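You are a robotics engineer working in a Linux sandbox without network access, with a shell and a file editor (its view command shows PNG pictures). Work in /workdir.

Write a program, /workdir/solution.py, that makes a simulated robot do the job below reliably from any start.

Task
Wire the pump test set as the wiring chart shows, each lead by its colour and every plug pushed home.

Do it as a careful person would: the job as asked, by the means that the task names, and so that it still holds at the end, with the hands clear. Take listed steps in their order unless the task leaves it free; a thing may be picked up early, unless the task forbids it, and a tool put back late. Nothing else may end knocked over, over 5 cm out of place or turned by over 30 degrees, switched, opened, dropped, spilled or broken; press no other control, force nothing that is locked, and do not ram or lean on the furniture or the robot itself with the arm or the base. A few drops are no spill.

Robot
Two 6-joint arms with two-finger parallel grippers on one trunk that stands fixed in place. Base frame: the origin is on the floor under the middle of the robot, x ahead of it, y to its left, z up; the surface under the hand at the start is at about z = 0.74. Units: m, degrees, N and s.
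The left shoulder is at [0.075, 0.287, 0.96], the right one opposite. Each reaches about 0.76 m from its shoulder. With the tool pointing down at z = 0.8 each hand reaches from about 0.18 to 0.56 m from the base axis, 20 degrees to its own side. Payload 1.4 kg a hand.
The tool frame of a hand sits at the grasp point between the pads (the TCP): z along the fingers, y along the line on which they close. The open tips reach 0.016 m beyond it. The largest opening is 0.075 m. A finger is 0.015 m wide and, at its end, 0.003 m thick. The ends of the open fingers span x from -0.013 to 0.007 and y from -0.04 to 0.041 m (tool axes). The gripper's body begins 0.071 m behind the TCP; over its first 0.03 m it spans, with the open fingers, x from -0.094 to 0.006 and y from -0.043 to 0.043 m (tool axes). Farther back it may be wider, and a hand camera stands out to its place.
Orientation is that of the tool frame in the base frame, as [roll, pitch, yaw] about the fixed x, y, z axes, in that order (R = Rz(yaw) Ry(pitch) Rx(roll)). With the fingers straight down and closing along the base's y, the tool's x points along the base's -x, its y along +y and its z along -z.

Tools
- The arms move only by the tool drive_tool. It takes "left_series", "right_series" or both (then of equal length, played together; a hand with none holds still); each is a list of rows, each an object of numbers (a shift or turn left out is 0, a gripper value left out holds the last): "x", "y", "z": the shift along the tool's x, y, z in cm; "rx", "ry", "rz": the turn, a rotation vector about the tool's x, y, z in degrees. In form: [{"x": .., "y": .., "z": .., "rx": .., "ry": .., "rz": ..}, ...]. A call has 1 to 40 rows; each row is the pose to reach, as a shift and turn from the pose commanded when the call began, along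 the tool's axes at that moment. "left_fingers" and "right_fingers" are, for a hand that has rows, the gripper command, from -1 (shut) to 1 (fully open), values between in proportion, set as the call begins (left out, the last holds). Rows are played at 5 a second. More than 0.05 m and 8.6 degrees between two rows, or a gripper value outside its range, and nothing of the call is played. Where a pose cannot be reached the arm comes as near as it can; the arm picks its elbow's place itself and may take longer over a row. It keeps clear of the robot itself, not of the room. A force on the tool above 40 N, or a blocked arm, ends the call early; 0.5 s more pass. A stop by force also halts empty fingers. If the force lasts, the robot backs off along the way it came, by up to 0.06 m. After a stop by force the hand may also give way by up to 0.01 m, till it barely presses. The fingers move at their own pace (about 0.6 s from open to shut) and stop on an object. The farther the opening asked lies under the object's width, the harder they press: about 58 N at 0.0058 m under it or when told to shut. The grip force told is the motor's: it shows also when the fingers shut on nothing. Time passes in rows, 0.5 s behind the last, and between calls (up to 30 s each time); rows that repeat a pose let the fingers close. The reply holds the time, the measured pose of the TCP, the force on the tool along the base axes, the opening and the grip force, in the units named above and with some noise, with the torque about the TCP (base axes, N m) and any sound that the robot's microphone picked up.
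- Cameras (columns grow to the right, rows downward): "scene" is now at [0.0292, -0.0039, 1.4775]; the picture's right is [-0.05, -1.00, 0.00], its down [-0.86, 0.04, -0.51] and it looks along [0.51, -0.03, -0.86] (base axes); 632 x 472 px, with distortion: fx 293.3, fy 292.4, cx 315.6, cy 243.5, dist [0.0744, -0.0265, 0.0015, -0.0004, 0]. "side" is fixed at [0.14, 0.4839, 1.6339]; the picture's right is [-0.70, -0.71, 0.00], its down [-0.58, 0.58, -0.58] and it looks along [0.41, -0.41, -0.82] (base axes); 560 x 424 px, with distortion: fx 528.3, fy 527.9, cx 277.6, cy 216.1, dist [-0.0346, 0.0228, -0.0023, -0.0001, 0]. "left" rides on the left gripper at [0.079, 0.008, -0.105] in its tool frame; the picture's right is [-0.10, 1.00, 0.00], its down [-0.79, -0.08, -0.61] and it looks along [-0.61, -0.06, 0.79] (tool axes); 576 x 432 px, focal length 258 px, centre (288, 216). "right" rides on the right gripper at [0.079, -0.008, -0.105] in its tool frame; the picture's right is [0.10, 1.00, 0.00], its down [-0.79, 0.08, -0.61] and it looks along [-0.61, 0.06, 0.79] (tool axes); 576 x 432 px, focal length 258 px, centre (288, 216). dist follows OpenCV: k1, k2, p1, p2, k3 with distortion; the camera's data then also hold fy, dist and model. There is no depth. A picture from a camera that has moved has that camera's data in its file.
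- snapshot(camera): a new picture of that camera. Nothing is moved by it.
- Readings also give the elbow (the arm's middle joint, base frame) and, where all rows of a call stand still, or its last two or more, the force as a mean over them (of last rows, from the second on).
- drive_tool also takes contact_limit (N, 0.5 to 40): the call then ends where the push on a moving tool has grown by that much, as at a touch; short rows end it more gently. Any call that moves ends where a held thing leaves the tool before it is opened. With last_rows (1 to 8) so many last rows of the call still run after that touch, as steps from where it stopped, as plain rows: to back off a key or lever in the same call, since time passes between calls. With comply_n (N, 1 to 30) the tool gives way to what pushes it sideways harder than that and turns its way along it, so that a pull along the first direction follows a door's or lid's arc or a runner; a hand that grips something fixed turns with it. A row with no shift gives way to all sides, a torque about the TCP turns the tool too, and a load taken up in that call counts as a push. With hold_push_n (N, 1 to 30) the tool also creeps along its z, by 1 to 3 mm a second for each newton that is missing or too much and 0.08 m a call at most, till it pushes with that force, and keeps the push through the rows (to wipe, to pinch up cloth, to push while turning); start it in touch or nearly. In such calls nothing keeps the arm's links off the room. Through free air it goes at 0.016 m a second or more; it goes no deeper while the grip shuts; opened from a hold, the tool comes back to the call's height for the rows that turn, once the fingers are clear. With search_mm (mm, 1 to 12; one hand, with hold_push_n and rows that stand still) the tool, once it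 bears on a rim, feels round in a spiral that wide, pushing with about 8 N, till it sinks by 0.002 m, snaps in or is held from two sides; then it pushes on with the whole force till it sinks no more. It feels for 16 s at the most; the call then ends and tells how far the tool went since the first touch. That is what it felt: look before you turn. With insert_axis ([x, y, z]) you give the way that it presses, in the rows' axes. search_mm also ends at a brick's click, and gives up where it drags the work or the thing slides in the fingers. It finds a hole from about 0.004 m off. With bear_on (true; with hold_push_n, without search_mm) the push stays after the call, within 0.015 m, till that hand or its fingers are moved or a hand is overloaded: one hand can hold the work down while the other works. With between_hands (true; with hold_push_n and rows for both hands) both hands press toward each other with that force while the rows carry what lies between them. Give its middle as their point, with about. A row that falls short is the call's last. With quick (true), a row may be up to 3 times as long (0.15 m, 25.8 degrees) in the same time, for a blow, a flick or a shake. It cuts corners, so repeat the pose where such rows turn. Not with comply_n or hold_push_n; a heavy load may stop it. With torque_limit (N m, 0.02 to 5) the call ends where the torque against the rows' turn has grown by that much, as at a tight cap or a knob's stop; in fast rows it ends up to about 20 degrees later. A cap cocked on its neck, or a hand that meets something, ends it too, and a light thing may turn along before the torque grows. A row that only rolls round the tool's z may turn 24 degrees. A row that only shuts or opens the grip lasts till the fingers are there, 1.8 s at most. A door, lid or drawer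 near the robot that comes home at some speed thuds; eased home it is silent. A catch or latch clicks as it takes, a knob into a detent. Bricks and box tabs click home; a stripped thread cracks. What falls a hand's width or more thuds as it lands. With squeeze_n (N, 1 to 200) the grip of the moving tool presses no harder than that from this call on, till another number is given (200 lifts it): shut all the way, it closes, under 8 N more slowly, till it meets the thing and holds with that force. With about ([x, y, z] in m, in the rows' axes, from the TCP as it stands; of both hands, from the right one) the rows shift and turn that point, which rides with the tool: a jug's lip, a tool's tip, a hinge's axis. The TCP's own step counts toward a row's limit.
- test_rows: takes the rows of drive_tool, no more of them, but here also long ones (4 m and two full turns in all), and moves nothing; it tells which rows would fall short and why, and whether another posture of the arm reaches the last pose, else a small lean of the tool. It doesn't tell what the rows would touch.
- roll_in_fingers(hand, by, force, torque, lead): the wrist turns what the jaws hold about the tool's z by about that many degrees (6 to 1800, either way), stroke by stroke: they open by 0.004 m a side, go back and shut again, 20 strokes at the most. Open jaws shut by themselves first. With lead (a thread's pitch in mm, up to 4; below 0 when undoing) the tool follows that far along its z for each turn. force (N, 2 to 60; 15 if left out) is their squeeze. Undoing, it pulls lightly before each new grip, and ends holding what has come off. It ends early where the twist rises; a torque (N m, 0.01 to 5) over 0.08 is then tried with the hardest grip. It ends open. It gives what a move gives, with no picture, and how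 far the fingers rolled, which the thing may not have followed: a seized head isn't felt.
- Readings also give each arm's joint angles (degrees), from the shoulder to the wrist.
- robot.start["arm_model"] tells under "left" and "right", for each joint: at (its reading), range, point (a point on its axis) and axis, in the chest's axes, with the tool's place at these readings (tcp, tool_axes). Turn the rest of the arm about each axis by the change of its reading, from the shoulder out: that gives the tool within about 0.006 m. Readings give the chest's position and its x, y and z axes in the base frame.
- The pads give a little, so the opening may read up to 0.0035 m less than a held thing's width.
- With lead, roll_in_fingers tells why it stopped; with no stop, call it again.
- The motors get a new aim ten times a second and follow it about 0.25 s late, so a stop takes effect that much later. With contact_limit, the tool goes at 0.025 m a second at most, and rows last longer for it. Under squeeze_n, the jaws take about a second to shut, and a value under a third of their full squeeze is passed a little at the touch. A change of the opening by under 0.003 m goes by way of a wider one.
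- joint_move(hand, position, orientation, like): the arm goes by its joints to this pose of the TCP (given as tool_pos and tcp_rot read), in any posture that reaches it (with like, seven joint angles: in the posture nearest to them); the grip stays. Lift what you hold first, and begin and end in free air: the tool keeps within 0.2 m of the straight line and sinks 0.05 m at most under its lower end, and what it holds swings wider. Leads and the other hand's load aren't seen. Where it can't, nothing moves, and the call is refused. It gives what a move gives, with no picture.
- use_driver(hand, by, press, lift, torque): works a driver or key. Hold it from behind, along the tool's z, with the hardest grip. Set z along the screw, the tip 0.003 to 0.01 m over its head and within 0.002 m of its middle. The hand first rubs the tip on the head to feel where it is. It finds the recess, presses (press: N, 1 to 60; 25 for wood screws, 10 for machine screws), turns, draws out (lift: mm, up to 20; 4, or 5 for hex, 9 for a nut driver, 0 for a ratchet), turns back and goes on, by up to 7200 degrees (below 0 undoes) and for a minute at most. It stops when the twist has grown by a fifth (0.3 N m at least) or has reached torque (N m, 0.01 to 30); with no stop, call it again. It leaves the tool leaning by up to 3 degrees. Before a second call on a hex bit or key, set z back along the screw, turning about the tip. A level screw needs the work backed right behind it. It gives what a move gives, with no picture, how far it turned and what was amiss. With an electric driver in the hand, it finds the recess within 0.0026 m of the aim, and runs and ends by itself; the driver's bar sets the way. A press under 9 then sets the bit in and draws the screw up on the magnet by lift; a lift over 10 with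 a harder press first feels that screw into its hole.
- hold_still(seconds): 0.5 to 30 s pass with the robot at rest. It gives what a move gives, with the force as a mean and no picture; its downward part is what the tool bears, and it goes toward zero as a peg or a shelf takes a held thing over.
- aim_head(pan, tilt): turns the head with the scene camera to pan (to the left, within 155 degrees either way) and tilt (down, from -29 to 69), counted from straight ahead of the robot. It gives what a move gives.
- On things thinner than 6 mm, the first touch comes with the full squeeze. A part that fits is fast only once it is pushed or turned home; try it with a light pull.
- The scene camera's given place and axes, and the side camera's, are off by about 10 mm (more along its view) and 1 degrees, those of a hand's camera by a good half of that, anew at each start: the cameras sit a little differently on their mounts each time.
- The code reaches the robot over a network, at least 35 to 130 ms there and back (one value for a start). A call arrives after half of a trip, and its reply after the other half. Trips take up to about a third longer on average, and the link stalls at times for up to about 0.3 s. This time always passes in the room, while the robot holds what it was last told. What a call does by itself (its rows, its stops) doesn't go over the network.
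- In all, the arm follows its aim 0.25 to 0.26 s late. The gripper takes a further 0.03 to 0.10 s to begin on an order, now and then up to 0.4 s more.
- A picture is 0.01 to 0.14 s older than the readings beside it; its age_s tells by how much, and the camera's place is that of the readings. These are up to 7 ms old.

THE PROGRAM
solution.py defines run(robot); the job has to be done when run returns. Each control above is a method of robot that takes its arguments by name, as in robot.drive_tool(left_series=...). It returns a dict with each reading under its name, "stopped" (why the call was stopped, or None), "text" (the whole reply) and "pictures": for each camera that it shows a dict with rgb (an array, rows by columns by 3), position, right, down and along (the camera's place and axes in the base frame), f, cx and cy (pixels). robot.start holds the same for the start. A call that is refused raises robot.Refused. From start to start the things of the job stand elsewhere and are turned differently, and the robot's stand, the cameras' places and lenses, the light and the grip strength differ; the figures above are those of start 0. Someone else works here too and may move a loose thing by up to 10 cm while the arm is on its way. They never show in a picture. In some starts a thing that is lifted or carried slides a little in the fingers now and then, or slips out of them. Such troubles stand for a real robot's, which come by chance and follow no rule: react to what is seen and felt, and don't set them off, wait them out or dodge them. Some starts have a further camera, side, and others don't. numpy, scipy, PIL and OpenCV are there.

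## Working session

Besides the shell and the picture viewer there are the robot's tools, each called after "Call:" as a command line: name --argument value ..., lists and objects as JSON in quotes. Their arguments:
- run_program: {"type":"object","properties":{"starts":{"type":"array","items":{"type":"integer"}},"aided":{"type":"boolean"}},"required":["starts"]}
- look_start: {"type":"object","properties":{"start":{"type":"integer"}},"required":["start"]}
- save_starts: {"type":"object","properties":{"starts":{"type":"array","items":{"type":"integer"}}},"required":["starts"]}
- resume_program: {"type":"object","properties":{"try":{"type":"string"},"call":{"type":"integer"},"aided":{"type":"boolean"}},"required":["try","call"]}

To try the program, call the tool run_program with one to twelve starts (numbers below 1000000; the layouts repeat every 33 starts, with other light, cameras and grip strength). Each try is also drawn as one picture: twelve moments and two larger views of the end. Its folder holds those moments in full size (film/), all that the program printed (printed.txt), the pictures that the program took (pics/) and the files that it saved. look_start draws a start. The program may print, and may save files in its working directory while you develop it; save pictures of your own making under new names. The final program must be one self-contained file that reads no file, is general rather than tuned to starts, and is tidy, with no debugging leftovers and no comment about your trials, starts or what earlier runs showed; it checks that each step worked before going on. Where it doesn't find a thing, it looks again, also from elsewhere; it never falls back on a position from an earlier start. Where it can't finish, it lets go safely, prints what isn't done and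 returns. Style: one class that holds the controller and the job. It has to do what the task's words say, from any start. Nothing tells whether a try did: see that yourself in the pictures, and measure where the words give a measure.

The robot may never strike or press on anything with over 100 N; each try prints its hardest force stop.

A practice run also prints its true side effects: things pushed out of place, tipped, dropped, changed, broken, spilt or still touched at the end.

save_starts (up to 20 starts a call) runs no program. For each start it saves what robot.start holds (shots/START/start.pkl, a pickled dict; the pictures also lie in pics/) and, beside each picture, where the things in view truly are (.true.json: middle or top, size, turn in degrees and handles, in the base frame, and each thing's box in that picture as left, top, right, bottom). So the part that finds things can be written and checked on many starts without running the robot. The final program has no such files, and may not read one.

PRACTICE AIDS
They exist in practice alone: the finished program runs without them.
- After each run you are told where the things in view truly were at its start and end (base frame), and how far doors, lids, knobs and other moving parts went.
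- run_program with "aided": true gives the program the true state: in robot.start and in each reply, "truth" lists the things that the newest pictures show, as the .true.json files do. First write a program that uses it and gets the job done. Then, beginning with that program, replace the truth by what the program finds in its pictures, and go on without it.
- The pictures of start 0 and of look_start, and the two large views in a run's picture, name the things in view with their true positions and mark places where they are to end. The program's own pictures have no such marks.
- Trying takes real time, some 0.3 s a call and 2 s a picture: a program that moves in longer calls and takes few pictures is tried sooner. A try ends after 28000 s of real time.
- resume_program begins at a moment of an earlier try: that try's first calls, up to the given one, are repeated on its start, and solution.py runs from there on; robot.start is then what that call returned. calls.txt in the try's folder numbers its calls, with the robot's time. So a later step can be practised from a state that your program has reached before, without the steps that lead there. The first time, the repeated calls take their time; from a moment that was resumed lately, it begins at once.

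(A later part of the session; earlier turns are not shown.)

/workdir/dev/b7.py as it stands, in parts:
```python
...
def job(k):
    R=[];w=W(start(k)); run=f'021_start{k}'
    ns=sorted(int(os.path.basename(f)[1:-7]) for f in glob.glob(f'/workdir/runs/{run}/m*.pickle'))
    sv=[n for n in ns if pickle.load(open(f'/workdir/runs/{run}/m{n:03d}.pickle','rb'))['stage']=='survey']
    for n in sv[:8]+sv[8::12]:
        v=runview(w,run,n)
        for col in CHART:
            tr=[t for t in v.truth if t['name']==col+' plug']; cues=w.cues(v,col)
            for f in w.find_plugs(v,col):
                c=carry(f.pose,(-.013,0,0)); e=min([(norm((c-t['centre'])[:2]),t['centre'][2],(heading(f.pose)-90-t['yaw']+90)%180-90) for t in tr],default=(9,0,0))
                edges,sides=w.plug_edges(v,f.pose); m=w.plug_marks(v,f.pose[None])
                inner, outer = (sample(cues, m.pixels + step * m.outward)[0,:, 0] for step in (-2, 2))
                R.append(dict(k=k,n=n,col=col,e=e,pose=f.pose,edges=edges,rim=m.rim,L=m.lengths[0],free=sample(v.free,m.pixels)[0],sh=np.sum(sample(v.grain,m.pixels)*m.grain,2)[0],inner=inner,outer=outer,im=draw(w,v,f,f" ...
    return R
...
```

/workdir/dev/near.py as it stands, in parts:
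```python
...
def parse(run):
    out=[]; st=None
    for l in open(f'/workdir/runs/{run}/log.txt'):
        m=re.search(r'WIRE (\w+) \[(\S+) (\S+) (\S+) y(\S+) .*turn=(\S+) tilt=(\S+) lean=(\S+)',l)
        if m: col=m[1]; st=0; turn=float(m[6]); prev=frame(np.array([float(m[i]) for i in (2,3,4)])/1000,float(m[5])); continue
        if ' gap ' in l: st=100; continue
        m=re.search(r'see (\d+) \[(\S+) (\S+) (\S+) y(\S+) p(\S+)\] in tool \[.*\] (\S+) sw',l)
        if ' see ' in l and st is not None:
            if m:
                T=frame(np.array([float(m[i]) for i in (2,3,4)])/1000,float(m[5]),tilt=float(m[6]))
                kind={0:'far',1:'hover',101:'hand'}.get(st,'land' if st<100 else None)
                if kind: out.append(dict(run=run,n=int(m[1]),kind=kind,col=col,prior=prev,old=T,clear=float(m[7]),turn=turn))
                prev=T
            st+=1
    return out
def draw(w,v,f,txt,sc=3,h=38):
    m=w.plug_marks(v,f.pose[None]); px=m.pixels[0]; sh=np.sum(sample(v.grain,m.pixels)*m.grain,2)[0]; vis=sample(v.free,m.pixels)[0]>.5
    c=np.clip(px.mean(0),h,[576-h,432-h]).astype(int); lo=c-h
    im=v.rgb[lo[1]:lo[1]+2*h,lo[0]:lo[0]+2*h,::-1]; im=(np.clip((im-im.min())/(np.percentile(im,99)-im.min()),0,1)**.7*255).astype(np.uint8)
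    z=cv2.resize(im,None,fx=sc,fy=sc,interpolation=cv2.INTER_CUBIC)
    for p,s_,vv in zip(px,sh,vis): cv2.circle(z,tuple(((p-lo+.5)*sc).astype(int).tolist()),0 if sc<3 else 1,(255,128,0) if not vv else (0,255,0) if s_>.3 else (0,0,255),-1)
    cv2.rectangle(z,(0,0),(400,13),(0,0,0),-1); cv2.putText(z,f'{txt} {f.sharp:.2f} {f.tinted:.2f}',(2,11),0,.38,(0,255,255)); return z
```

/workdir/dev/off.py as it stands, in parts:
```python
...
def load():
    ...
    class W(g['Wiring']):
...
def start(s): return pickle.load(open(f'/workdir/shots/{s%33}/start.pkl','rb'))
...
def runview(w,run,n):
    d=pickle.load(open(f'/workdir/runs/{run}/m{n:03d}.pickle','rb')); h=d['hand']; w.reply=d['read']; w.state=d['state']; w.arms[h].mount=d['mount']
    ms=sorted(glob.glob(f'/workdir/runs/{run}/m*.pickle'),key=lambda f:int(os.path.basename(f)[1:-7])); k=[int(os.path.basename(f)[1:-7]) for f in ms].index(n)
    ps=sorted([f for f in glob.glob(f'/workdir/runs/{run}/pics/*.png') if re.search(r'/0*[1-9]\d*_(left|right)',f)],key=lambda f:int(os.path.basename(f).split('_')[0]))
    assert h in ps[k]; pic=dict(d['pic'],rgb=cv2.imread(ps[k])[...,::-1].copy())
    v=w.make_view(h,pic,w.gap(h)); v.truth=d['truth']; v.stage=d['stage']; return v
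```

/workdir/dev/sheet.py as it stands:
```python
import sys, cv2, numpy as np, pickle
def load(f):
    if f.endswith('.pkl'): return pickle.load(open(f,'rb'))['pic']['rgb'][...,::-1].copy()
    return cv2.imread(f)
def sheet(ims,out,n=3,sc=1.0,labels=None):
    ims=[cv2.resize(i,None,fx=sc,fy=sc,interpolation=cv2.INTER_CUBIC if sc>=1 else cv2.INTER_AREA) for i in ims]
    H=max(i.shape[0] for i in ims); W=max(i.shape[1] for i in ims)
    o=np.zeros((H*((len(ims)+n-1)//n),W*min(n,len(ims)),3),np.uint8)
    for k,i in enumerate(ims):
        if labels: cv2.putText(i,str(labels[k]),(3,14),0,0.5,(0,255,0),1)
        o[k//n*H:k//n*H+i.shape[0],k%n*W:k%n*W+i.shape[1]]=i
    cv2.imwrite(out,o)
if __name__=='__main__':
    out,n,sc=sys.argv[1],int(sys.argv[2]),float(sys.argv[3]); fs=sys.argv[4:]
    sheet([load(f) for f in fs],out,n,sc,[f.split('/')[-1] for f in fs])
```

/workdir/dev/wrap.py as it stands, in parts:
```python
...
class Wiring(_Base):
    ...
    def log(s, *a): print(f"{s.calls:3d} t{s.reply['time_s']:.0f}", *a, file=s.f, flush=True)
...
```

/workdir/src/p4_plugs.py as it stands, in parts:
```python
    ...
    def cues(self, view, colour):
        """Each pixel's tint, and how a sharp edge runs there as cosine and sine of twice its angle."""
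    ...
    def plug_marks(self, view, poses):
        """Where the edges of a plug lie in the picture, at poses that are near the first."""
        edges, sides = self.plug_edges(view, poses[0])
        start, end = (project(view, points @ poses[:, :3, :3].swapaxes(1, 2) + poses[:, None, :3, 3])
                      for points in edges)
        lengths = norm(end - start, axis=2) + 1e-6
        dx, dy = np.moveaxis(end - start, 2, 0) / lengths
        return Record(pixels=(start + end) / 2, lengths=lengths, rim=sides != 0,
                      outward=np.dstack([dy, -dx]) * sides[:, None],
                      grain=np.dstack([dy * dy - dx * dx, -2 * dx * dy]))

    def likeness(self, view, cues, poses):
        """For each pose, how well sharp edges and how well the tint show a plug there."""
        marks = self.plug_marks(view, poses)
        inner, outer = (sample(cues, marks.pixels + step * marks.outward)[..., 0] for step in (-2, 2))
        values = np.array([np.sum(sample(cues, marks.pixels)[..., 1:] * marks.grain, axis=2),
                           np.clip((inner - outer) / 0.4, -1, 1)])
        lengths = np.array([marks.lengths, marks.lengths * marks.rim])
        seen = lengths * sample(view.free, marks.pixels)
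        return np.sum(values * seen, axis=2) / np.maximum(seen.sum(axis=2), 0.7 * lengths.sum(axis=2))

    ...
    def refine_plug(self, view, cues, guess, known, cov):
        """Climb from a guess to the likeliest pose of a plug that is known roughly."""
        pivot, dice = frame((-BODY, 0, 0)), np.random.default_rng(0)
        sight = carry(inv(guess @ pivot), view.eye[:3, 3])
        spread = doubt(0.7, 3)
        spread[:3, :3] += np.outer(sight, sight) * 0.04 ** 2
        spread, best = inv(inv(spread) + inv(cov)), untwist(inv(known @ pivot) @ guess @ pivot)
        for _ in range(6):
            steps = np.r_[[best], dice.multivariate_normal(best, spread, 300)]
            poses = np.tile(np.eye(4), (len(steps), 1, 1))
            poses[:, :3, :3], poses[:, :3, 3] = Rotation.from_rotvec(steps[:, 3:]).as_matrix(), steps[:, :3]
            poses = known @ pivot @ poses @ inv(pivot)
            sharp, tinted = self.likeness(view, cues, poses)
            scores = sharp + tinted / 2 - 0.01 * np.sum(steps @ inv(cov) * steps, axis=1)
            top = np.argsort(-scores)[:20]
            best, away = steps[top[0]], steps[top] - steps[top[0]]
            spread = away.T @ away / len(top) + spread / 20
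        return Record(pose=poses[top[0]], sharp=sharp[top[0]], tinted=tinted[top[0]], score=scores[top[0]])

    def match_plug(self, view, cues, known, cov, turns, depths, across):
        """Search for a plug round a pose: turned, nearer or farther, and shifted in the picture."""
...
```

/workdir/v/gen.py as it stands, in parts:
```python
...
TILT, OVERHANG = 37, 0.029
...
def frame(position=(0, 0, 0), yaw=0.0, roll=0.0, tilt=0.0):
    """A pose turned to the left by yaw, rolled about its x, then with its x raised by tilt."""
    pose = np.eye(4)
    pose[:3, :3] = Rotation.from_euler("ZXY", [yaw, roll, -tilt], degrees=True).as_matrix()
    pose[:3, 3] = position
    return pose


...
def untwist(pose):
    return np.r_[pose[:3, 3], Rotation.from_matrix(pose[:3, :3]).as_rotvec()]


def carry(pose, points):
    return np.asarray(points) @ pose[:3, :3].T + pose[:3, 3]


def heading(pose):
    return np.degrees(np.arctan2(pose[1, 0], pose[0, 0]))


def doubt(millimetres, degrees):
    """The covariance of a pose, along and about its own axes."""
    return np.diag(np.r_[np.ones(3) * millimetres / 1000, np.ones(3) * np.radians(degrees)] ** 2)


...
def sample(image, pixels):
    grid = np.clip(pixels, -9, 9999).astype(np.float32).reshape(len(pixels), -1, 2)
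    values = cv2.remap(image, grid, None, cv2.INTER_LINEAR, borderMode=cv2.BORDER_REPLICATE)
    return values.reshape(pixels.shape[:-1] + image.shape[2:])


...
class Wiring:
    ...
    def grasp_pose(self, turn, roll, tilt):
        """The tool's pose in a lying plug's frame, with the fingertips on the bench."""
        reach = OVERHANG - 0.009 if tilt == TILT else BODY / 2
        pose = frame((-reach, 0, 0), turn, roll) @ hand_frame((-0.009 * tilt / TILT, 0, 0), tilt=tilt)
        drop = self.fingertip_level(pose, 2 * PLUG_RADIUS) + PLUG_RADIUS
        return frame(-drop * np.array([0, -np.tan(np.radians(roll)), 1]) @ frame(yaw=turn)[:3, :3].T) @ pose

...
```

View /workdir/v/a.png

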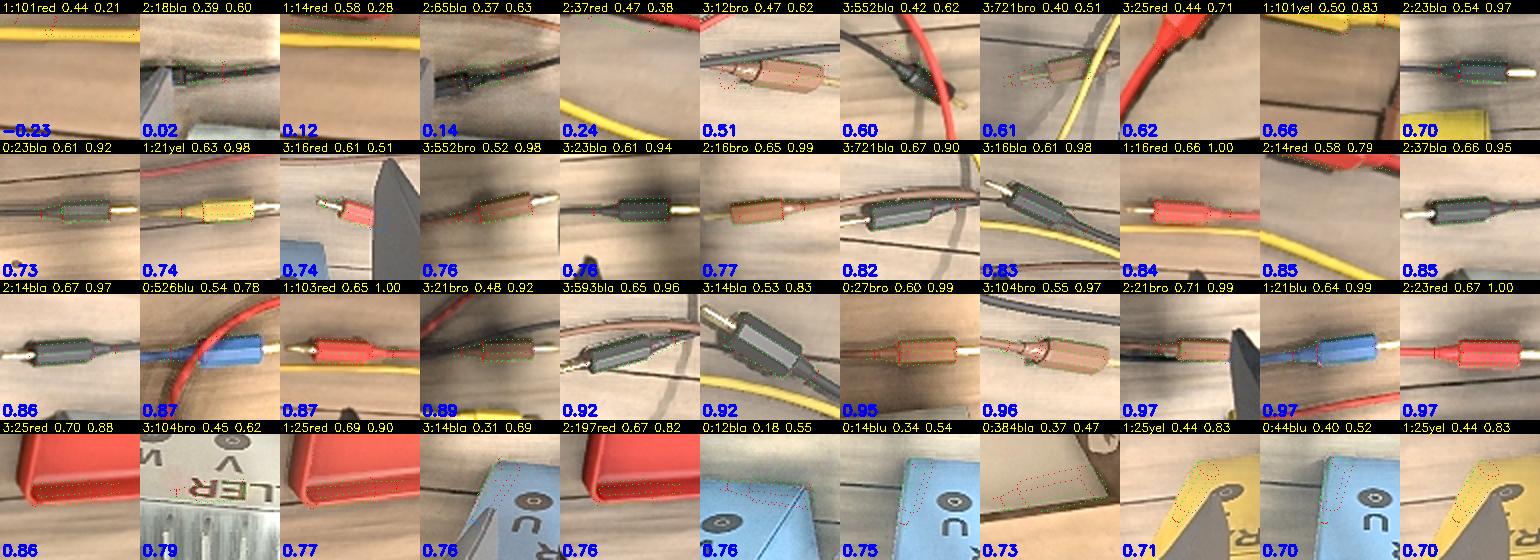

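```bash
cd /workdir/dev && python3 - <<'E'
from off import *
R=pickle.load(open('/workdir/v/R.pk','rb'))
def score(r,wt,cap,k):
    cross=np.abs(r['edges'][0,:,0]-r['edges'][1,:,0])<1e-6
    L=r['L']*(1+wt*cross); t=np.clip((np.minimum(r['inner'],cap)-np.minimum(r['outer'],cap))/.4,-1,1)
    m=lambda v,L,f=.85:(v*L*r['free']).sum()/max((L*r['free']).sum(),f*L.sum(),1e-6)
    return k*m(r['sh'],L)+m(t,L*r['rim'])
good={}; bad=[]
for r in R:
    if r['e'][0]<.035:
        if abs(r['e'][2])<20 and r['e'][1]<.76: good.setdefault((r['k'],r['n'],r['col'],r['pose'][1,3]>-.03),[]).append(r)
    elif r['e'][0]>.06: bad.append(r)
for a in ((1.5,1.3,1),(1.5,.9,1),(1.5,.7,1),(1.5,.5,1),(1.5,.7,.5),(3,.7,.5),(0,.7,.5),(1.5,.7,0)):
    g=np.sort([max(score(r,*a) for r in l) for l in good.values()]); b=sorted(bad,key=lambda r:-score(r,*a)); bs=np.array([score(r,*a) for r in b])
    print(a,np.percentile(g,[5,10,15,20,50]).round(2),'bad',bs[:6].round(2),[f"{r['k']}:{r['n']}{r['col'][:3]}" for r in b[:4]],(g<bs[0]).sum(),(g<bs[4]).sum())
print([ (r['inner'][r['rim']].round(1)[::4],r['outer'][r['rim']].round(1)[::4]) for r in bad if (r['k'],r['n'],r['col'])==(1,25,'red')][:2])
E
```

```text
(1.5, 1.3, 1) [0.85 1.17 1.31 1.37 1.52] bad [1.39 1.38 1.3  1.19 1.12 1.1 ] ['3:25red', '1:25red', '2:197red', '1:18bro'] 29 13
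(1.5, 0.9, 1) [0.85 1.17 1.31 1.36 1.52] bad [1.2  1.14 1.12 1.12 1.11 1.1 ] ['1:18bro', '1:25red', '2:197red', '1:16bro'] 14 13
(1.5, 0.7, 1) [0.84 1.07 1.28 1.36 1.52] bad [1.2  1.11 1.1  1.07 1.05 1.03] ['1:18bro', '1:16bro', '2:23bla', '1:103bro'] 15 14
(1.5, 0.5, 1) [0.79 1.   1.2  1.27 1.45] bad [1.14 1.1  1.08 1.04 1.04 1.03] ['1:18bro', '2:23bla', '1:16bro', '1:103bro'] 18 15
(1.5, 0.7, 0.5) [0.66 0.9  1.05 1.12 1.24] bad [1.   0.93 0.92 0.9  0.9  0.84] ['1:18bro', '1:16bro', '3:552bro', '2:23bla'] 19 14
(3, 0.7, 0.5) [0.61 0.84 0.98 1.06 1.19] bad [0.87 0.86 0.85 0.83 0.8  0.79] ['1:18bro', '3:552bro', '2:23bla', '3:104bro'] 15 13
(0, 0.7, 0.5) [0.76 0.94 1.16 1.24 1.31] bad [1.21 1.15 1.14 1.05 1.04 1.01] ['1:18bro', '1:16bro', '1:103bro', '3:27bro'] 25 16
(1.5, 0.7, 0) [0.51 0.64 0.83 0.87 0.97] bad [0.88 0.81 0.76 0.72 0.7  0.7 ] ['3:552bro', '1:18bro', '1:16bro', '1:103bro'] 30 16
[(array([0.6, 0.6, 0.7, 1. , 1. , 1.1, 0.8, 1.1, 1.1, 1.1, 1.1, 1.1], dtype=float32), array([-0. , -0. ,  0. ,  0.6,  0.6,  0.7,  0.4,  0.6,  0.7,  0.8,  1. ,  1. ], dtype=float32)), (array([0.7, 1. , 1. , 1. , 0.6, 0.5, 0.4, 0.9, 0.4, 0.8, 1. , 0.8, 0.8, 0.9], dtype=float32), array([ 0.9,  0.9,  1. ,  1. ,  0. , -0. , -0. ,  0.6,  0. ,  1. ,  0.9,  0.2,  0.6,  0.4], dtype=float32))]
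```

```bash
cd /workdir && python3 - <<'E'
p='src/p4_plugs.py'; s=open(p).read()
s=s.replace('''        return Record(pixels=(start + end) / 2, lengths=lengths, rim=sides != 0,''','''        crosswise = edges[0, :, 0] == edges[1, :, 0]
        return Record(pixels=(start + end) / 2, lengths=lengths * (1 + 1.5 * crosswise), rim=sides != 0,''')
s=s.replace("inner, outer = (sample(cues, marks.pixels + step * marks.outward)[..., 0] for step in (-2, 2))","inner, outer = (np.minimum(sample(cues, marks.pixels + step * marks.outward)[..., 0], 0.8)\n                        for step in (-2, 2))")
s=s.replace("0.7 * lengths.sum(axis=2))","0.8 * lengths.sum(axis=2))")
s=s.replace("score=scores[top[0]])","score=scores[top[0]],\n                      clear=(sharp + tinted)[top[0]])")
open(p,'w').write(s)
E
cat > dev/b9.py <<'E'
from near import *
R=[]
for k in range(4):
    w=W(start(k))
    for d in parse(f'021_start{k}'):
        if d['kind']!='hand': continue
        v=runview(w,d['run'],d['n']); cues=w.cues(v,d['col']); g=inv(w.grasp_pose(0,0,TILT)); T=v.tool@g
        t=time.time(); f=w.match_plug(v,cues,T,doubt((5,.7,3),(2,6,5)),[frame(yaw=a,tilt=b) for a in (-6,-2,2,6) for b in (-8,-4,0,4,8)],(-.05,0,.05),0.006); t=time.time()-t
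        e=inv(T)@f.pose; a=np.degrees(untwist(e)[3:])
        im=draw(w,v,f,f"{k}:{d['n']} t{d['turn']:.0f}",2,36); cv2.putText(im,"%.1f %.1f %.1f p%.0f y%.0f"%(*(carry(e,(-.02,0,0))+[.02,0,0])*1e3,-a[1],a[2]),(2,140),0,.4,(0,255,255)); R.append(im)
print(t); sheet(R,'/workdir/v/a.png',8,1.35)
E
cd dev; python3 b9.py
```

```text
0.804940938949585
```

View /workdir/v/a.png

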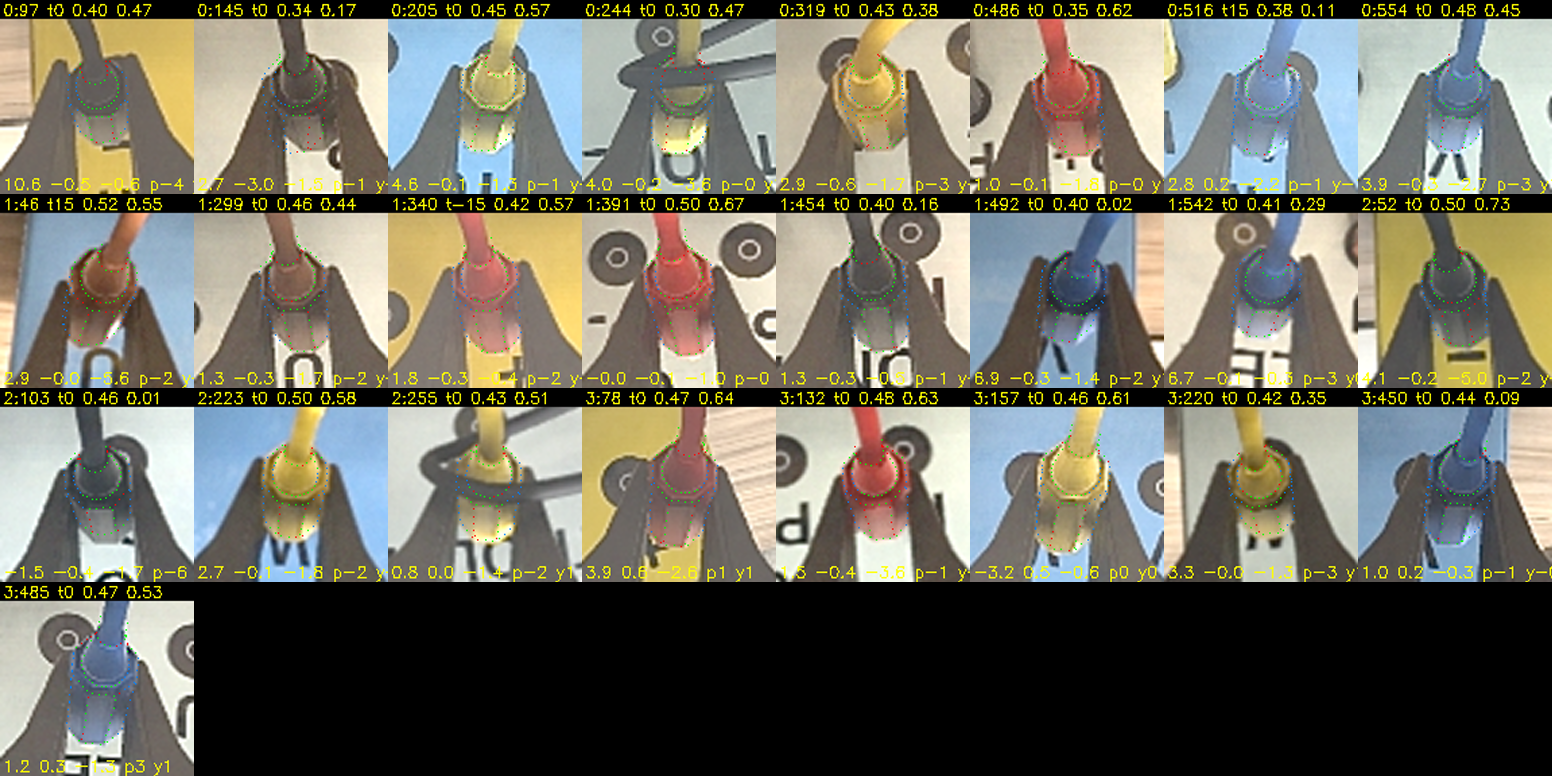

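```bash
cd /workdir && cat > dev/b10.py <<'E'
from near import *
for k in range(4):
    w=W(start(k)); lines=open(f'/workdir/runs/021_start{k}/log.txt').read().split('\n')
    for d in parse(f'021_start{k}'):
        if d['kind']!='hand': continue
        i=[j for j,l in enumerate(lines) if f" see {d['n']} " in l][0]
        db=[l for l in lines[i:i+5] if 'depth before' in l]
        if not db: continue
        tr=eval(db[0][db[0].rindex('[('):])[0]
        v=runview(w,d['run'],d['n']); cues=w.cues(v,d['col']); g=inv(w.grasp_pose(0,0,TILT)); T=v.tool@g
        f=w.match_plug(v,cues,T,doubt((5,.7,3),(2,6,5)),[frame(yaw=a,tilt=b) for a in (-6,-2,2,6) for b in (-8,-4,0,4,8)],(-.05,0,.05),0.006)
        e=inv(T)@f.pose; a=np.degrees(untwist(e)[3:])
        t0=[t for t in v.truth if t['name']==d['col']+' plug']; t0=min(t0,key=lambda t:norm(t['centre']-v.tool[:3,3]))
        pan=re.search(r'y(\S+) p(\S+)\]',lines[i-1]).groups()
        print(k,d['n'],v.hand[0],d['col'][:3],'inhand yaw %.1f pitch %.1f'%(a[2],-a[1]),'| world est yaw %.1f true %.0f tilt %d'%(heading(f.pose),(t0['yaw']+180)%180-90,t0['tilt']),'| panel',pan,'| before: yaw %.0f tilt %d z %.0f'%((tr[3]+180)%180-90,tr[4],tr[2]*1e3-785), 'dpos',((carry(f.pose,(-.013,0,0))-t0['centre'])*1e3).round(0))
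E
cd dev; python3 b10.py
```

```text
0 97 l bla inhand yaw -1.8 pitch -4.2 | world est yaw 0.2 true 0 tilt 90 | panel ('1.5', '-1.4') | before: yaw -6 tilt 88 z 0 dpos [-0.  4.  0.]
0 145 l bla inhand yaw -4.7 pitch -0.5 | world est yaw -4.4 true -1 tilt 90 | panel ('0.9', '0.2') | before: yaw 1 tilt 90 z -1 dpos [ 5. -1.  0.]
0 205 r yel inhand yaw -1.4 pitch -1.3 | world est yaw -1.6 true 2 tilt 91 | panel ('0.6', '0.3') | before: yaw 2 tilt 91 z -3 dpos [ 9.  0. -1.]
0 319 l yel inhand yaw -0.7 pitch -2.9 | world est yaw -0.2 true -9 tilt 87 | panel ('0.7', '0.0') | before: yaw -8 tilt 87 z 1 dpos [16.  1. -4.]
0 486 l red inhand yaw 0.9 pitch -0.1 | world est yaw 1.4 true -1 tilt 90 | panel ('1.0', '-0.3') | before: yaw 3 tilt 91 z 0 dpos [ 3.  4. -2.]
0 516 r blu inhand yaw -0.8 pitch -1.0 | world est yaw -1.3 true -2 tilt 90 | panel ('0.8', '-1.1') | before: yaw -5 tilt 88 z -1 dpos [ 9.  2. -3.]
0 554 r blu inhand yaw 0.6 pitch -3.2 | world est yaw 1.9 true 0 tilt 90 | panel ('0.5', '-0.8') | before: yaw 1 tilt 90 z -3 dpos [1. 3. 1.]
1 46 r bro inhand yaw -1.1 pitch -1.8 | world est yaw 0.0 true -11 tilt 84 | panel ('1.8', '0.5') | before: yaw -8 tilt 87 z -3 dpos [24.  9.  1.]
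1 299 l bro inhand yaw -0.9 pitch -2.4 | world est yaw 1.6 true -7 tilt 87 | panel ('1.4', '0.3') | before: yaw -1 tilt 90 z 0 dpos [10.  6.  2.]
1 340 l red inhand yaw -1.4 pitch -1.7 | world est yaw 2.1 true -5 tilt 87 | panel ('2.3', '-0.1') | before: yaw -2 tilt 89 z -1 dpos [ 4. 10. -0.]
1 391 l red inhand yaw -1.6 pitch -0.3 | world est yaw -0.1 true 6 tilt 93 | panel ('1.9', '-0.1') | before: yaw 5 tilt 92 z -2 dpos [12.  9.  0.]
1 454 l bla inhand yaw -1.0 pitch -1.4 | world est yaw 0.7 true 7 tilt 93 | panel ('1.9', '-0.2') | before: yaw 2 tilt 91 z -2 dpos [13.  9.  1.]
1 492 r blu inhand yaw 0.5 pitch -2.4 | world est yaw 0.7 true -2 tilt 88 | panel ('1.8', '-0.1') | before: yaw 0 tilt 90 z -2 dpos [24.  8.  0.]
1 542 r blu inhand yaw 0.3 pitch -3.2 | world est yaw 2.0 true -2 tilt 91 | panel ('1.6', '-0.1') | before: yaw 1 tilt 90 z 0 dpos [19.  9.  1.]
2 52 l bla inhand yaw -0.6 pitch -2.4 | world est yaw -0.1 true 3 tilt 90 | panel ('-1.3', '-1.0') | before: yaw -5 tilt 89 z 0 dpos [-1. -5. -0.]
2 103 l bla inhand yaw -1.7 pitch -6.0 | world est yaw -2.1 true 2 tilt 91 | panel ('-0.5', '-0.4') | before: yaw 0 tilt 90 z 2 dpos [-6. -5.  0.]
2 223 r yel inhand yaw -0.7 pitch -2.3 | world est yaw -2.2 true -2 tilt 90 | panel ('-0.4', '0.3') | before: yaw -4 tilt 92 z -2 dpos [-6. -6.  0.]
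3 78 r red inhand yaw 1.4 pitch 1.1 | world est yaw 1.9 true 44 tilt 92 | panel ('0.6', '-2.6') | before: yaw -28 tilt 89 z 1 dpos [ 9.  5. 10.]
3 132 l red inhand yaw -0.3 pitch -0.9 | world est yaw -0.6 true 2 tilt 91 | panel ('0.2', '-0.5') | before: yaw 3 tilt 91 z 1 dpos [10. -3.  2.]
3 157 r yel inhand yaw 0.3 pitch 0.4 | world est yaw -0.0 true 1 tilt 92 | panel ('-0.9', '-0.1') | before: yaw 1 tilt 92 z -1 dpos [ 3. -3. -1.]
3 220 l yel inhand yaw 0.6 pitch -2.6 | world est yaw -0.5 true 2 tilt 89 | panel ('-0.3', '-0.2') | before: yaw 5 tilt 88 z -1 dpos [ 5. -7.  6.]
3 450 r blu inhand yaw -0.3 pitch -1.2 | world est yaw -0.7 true -1 tilt 90 | panel ('-0.4', '-1.2') | before: yaw -2 tilt 89 z -1 dpos [ 2. -5. -2.]
3 485 r blu inhand yaw 0.6 pitch 2.7 | world est yaw 0.5 true 18 tilt 96 | panel ('-0.9', '-0.3') | before: yaw 11 tilt 95 z -2 dpos [ 7. -2.  1.]
```

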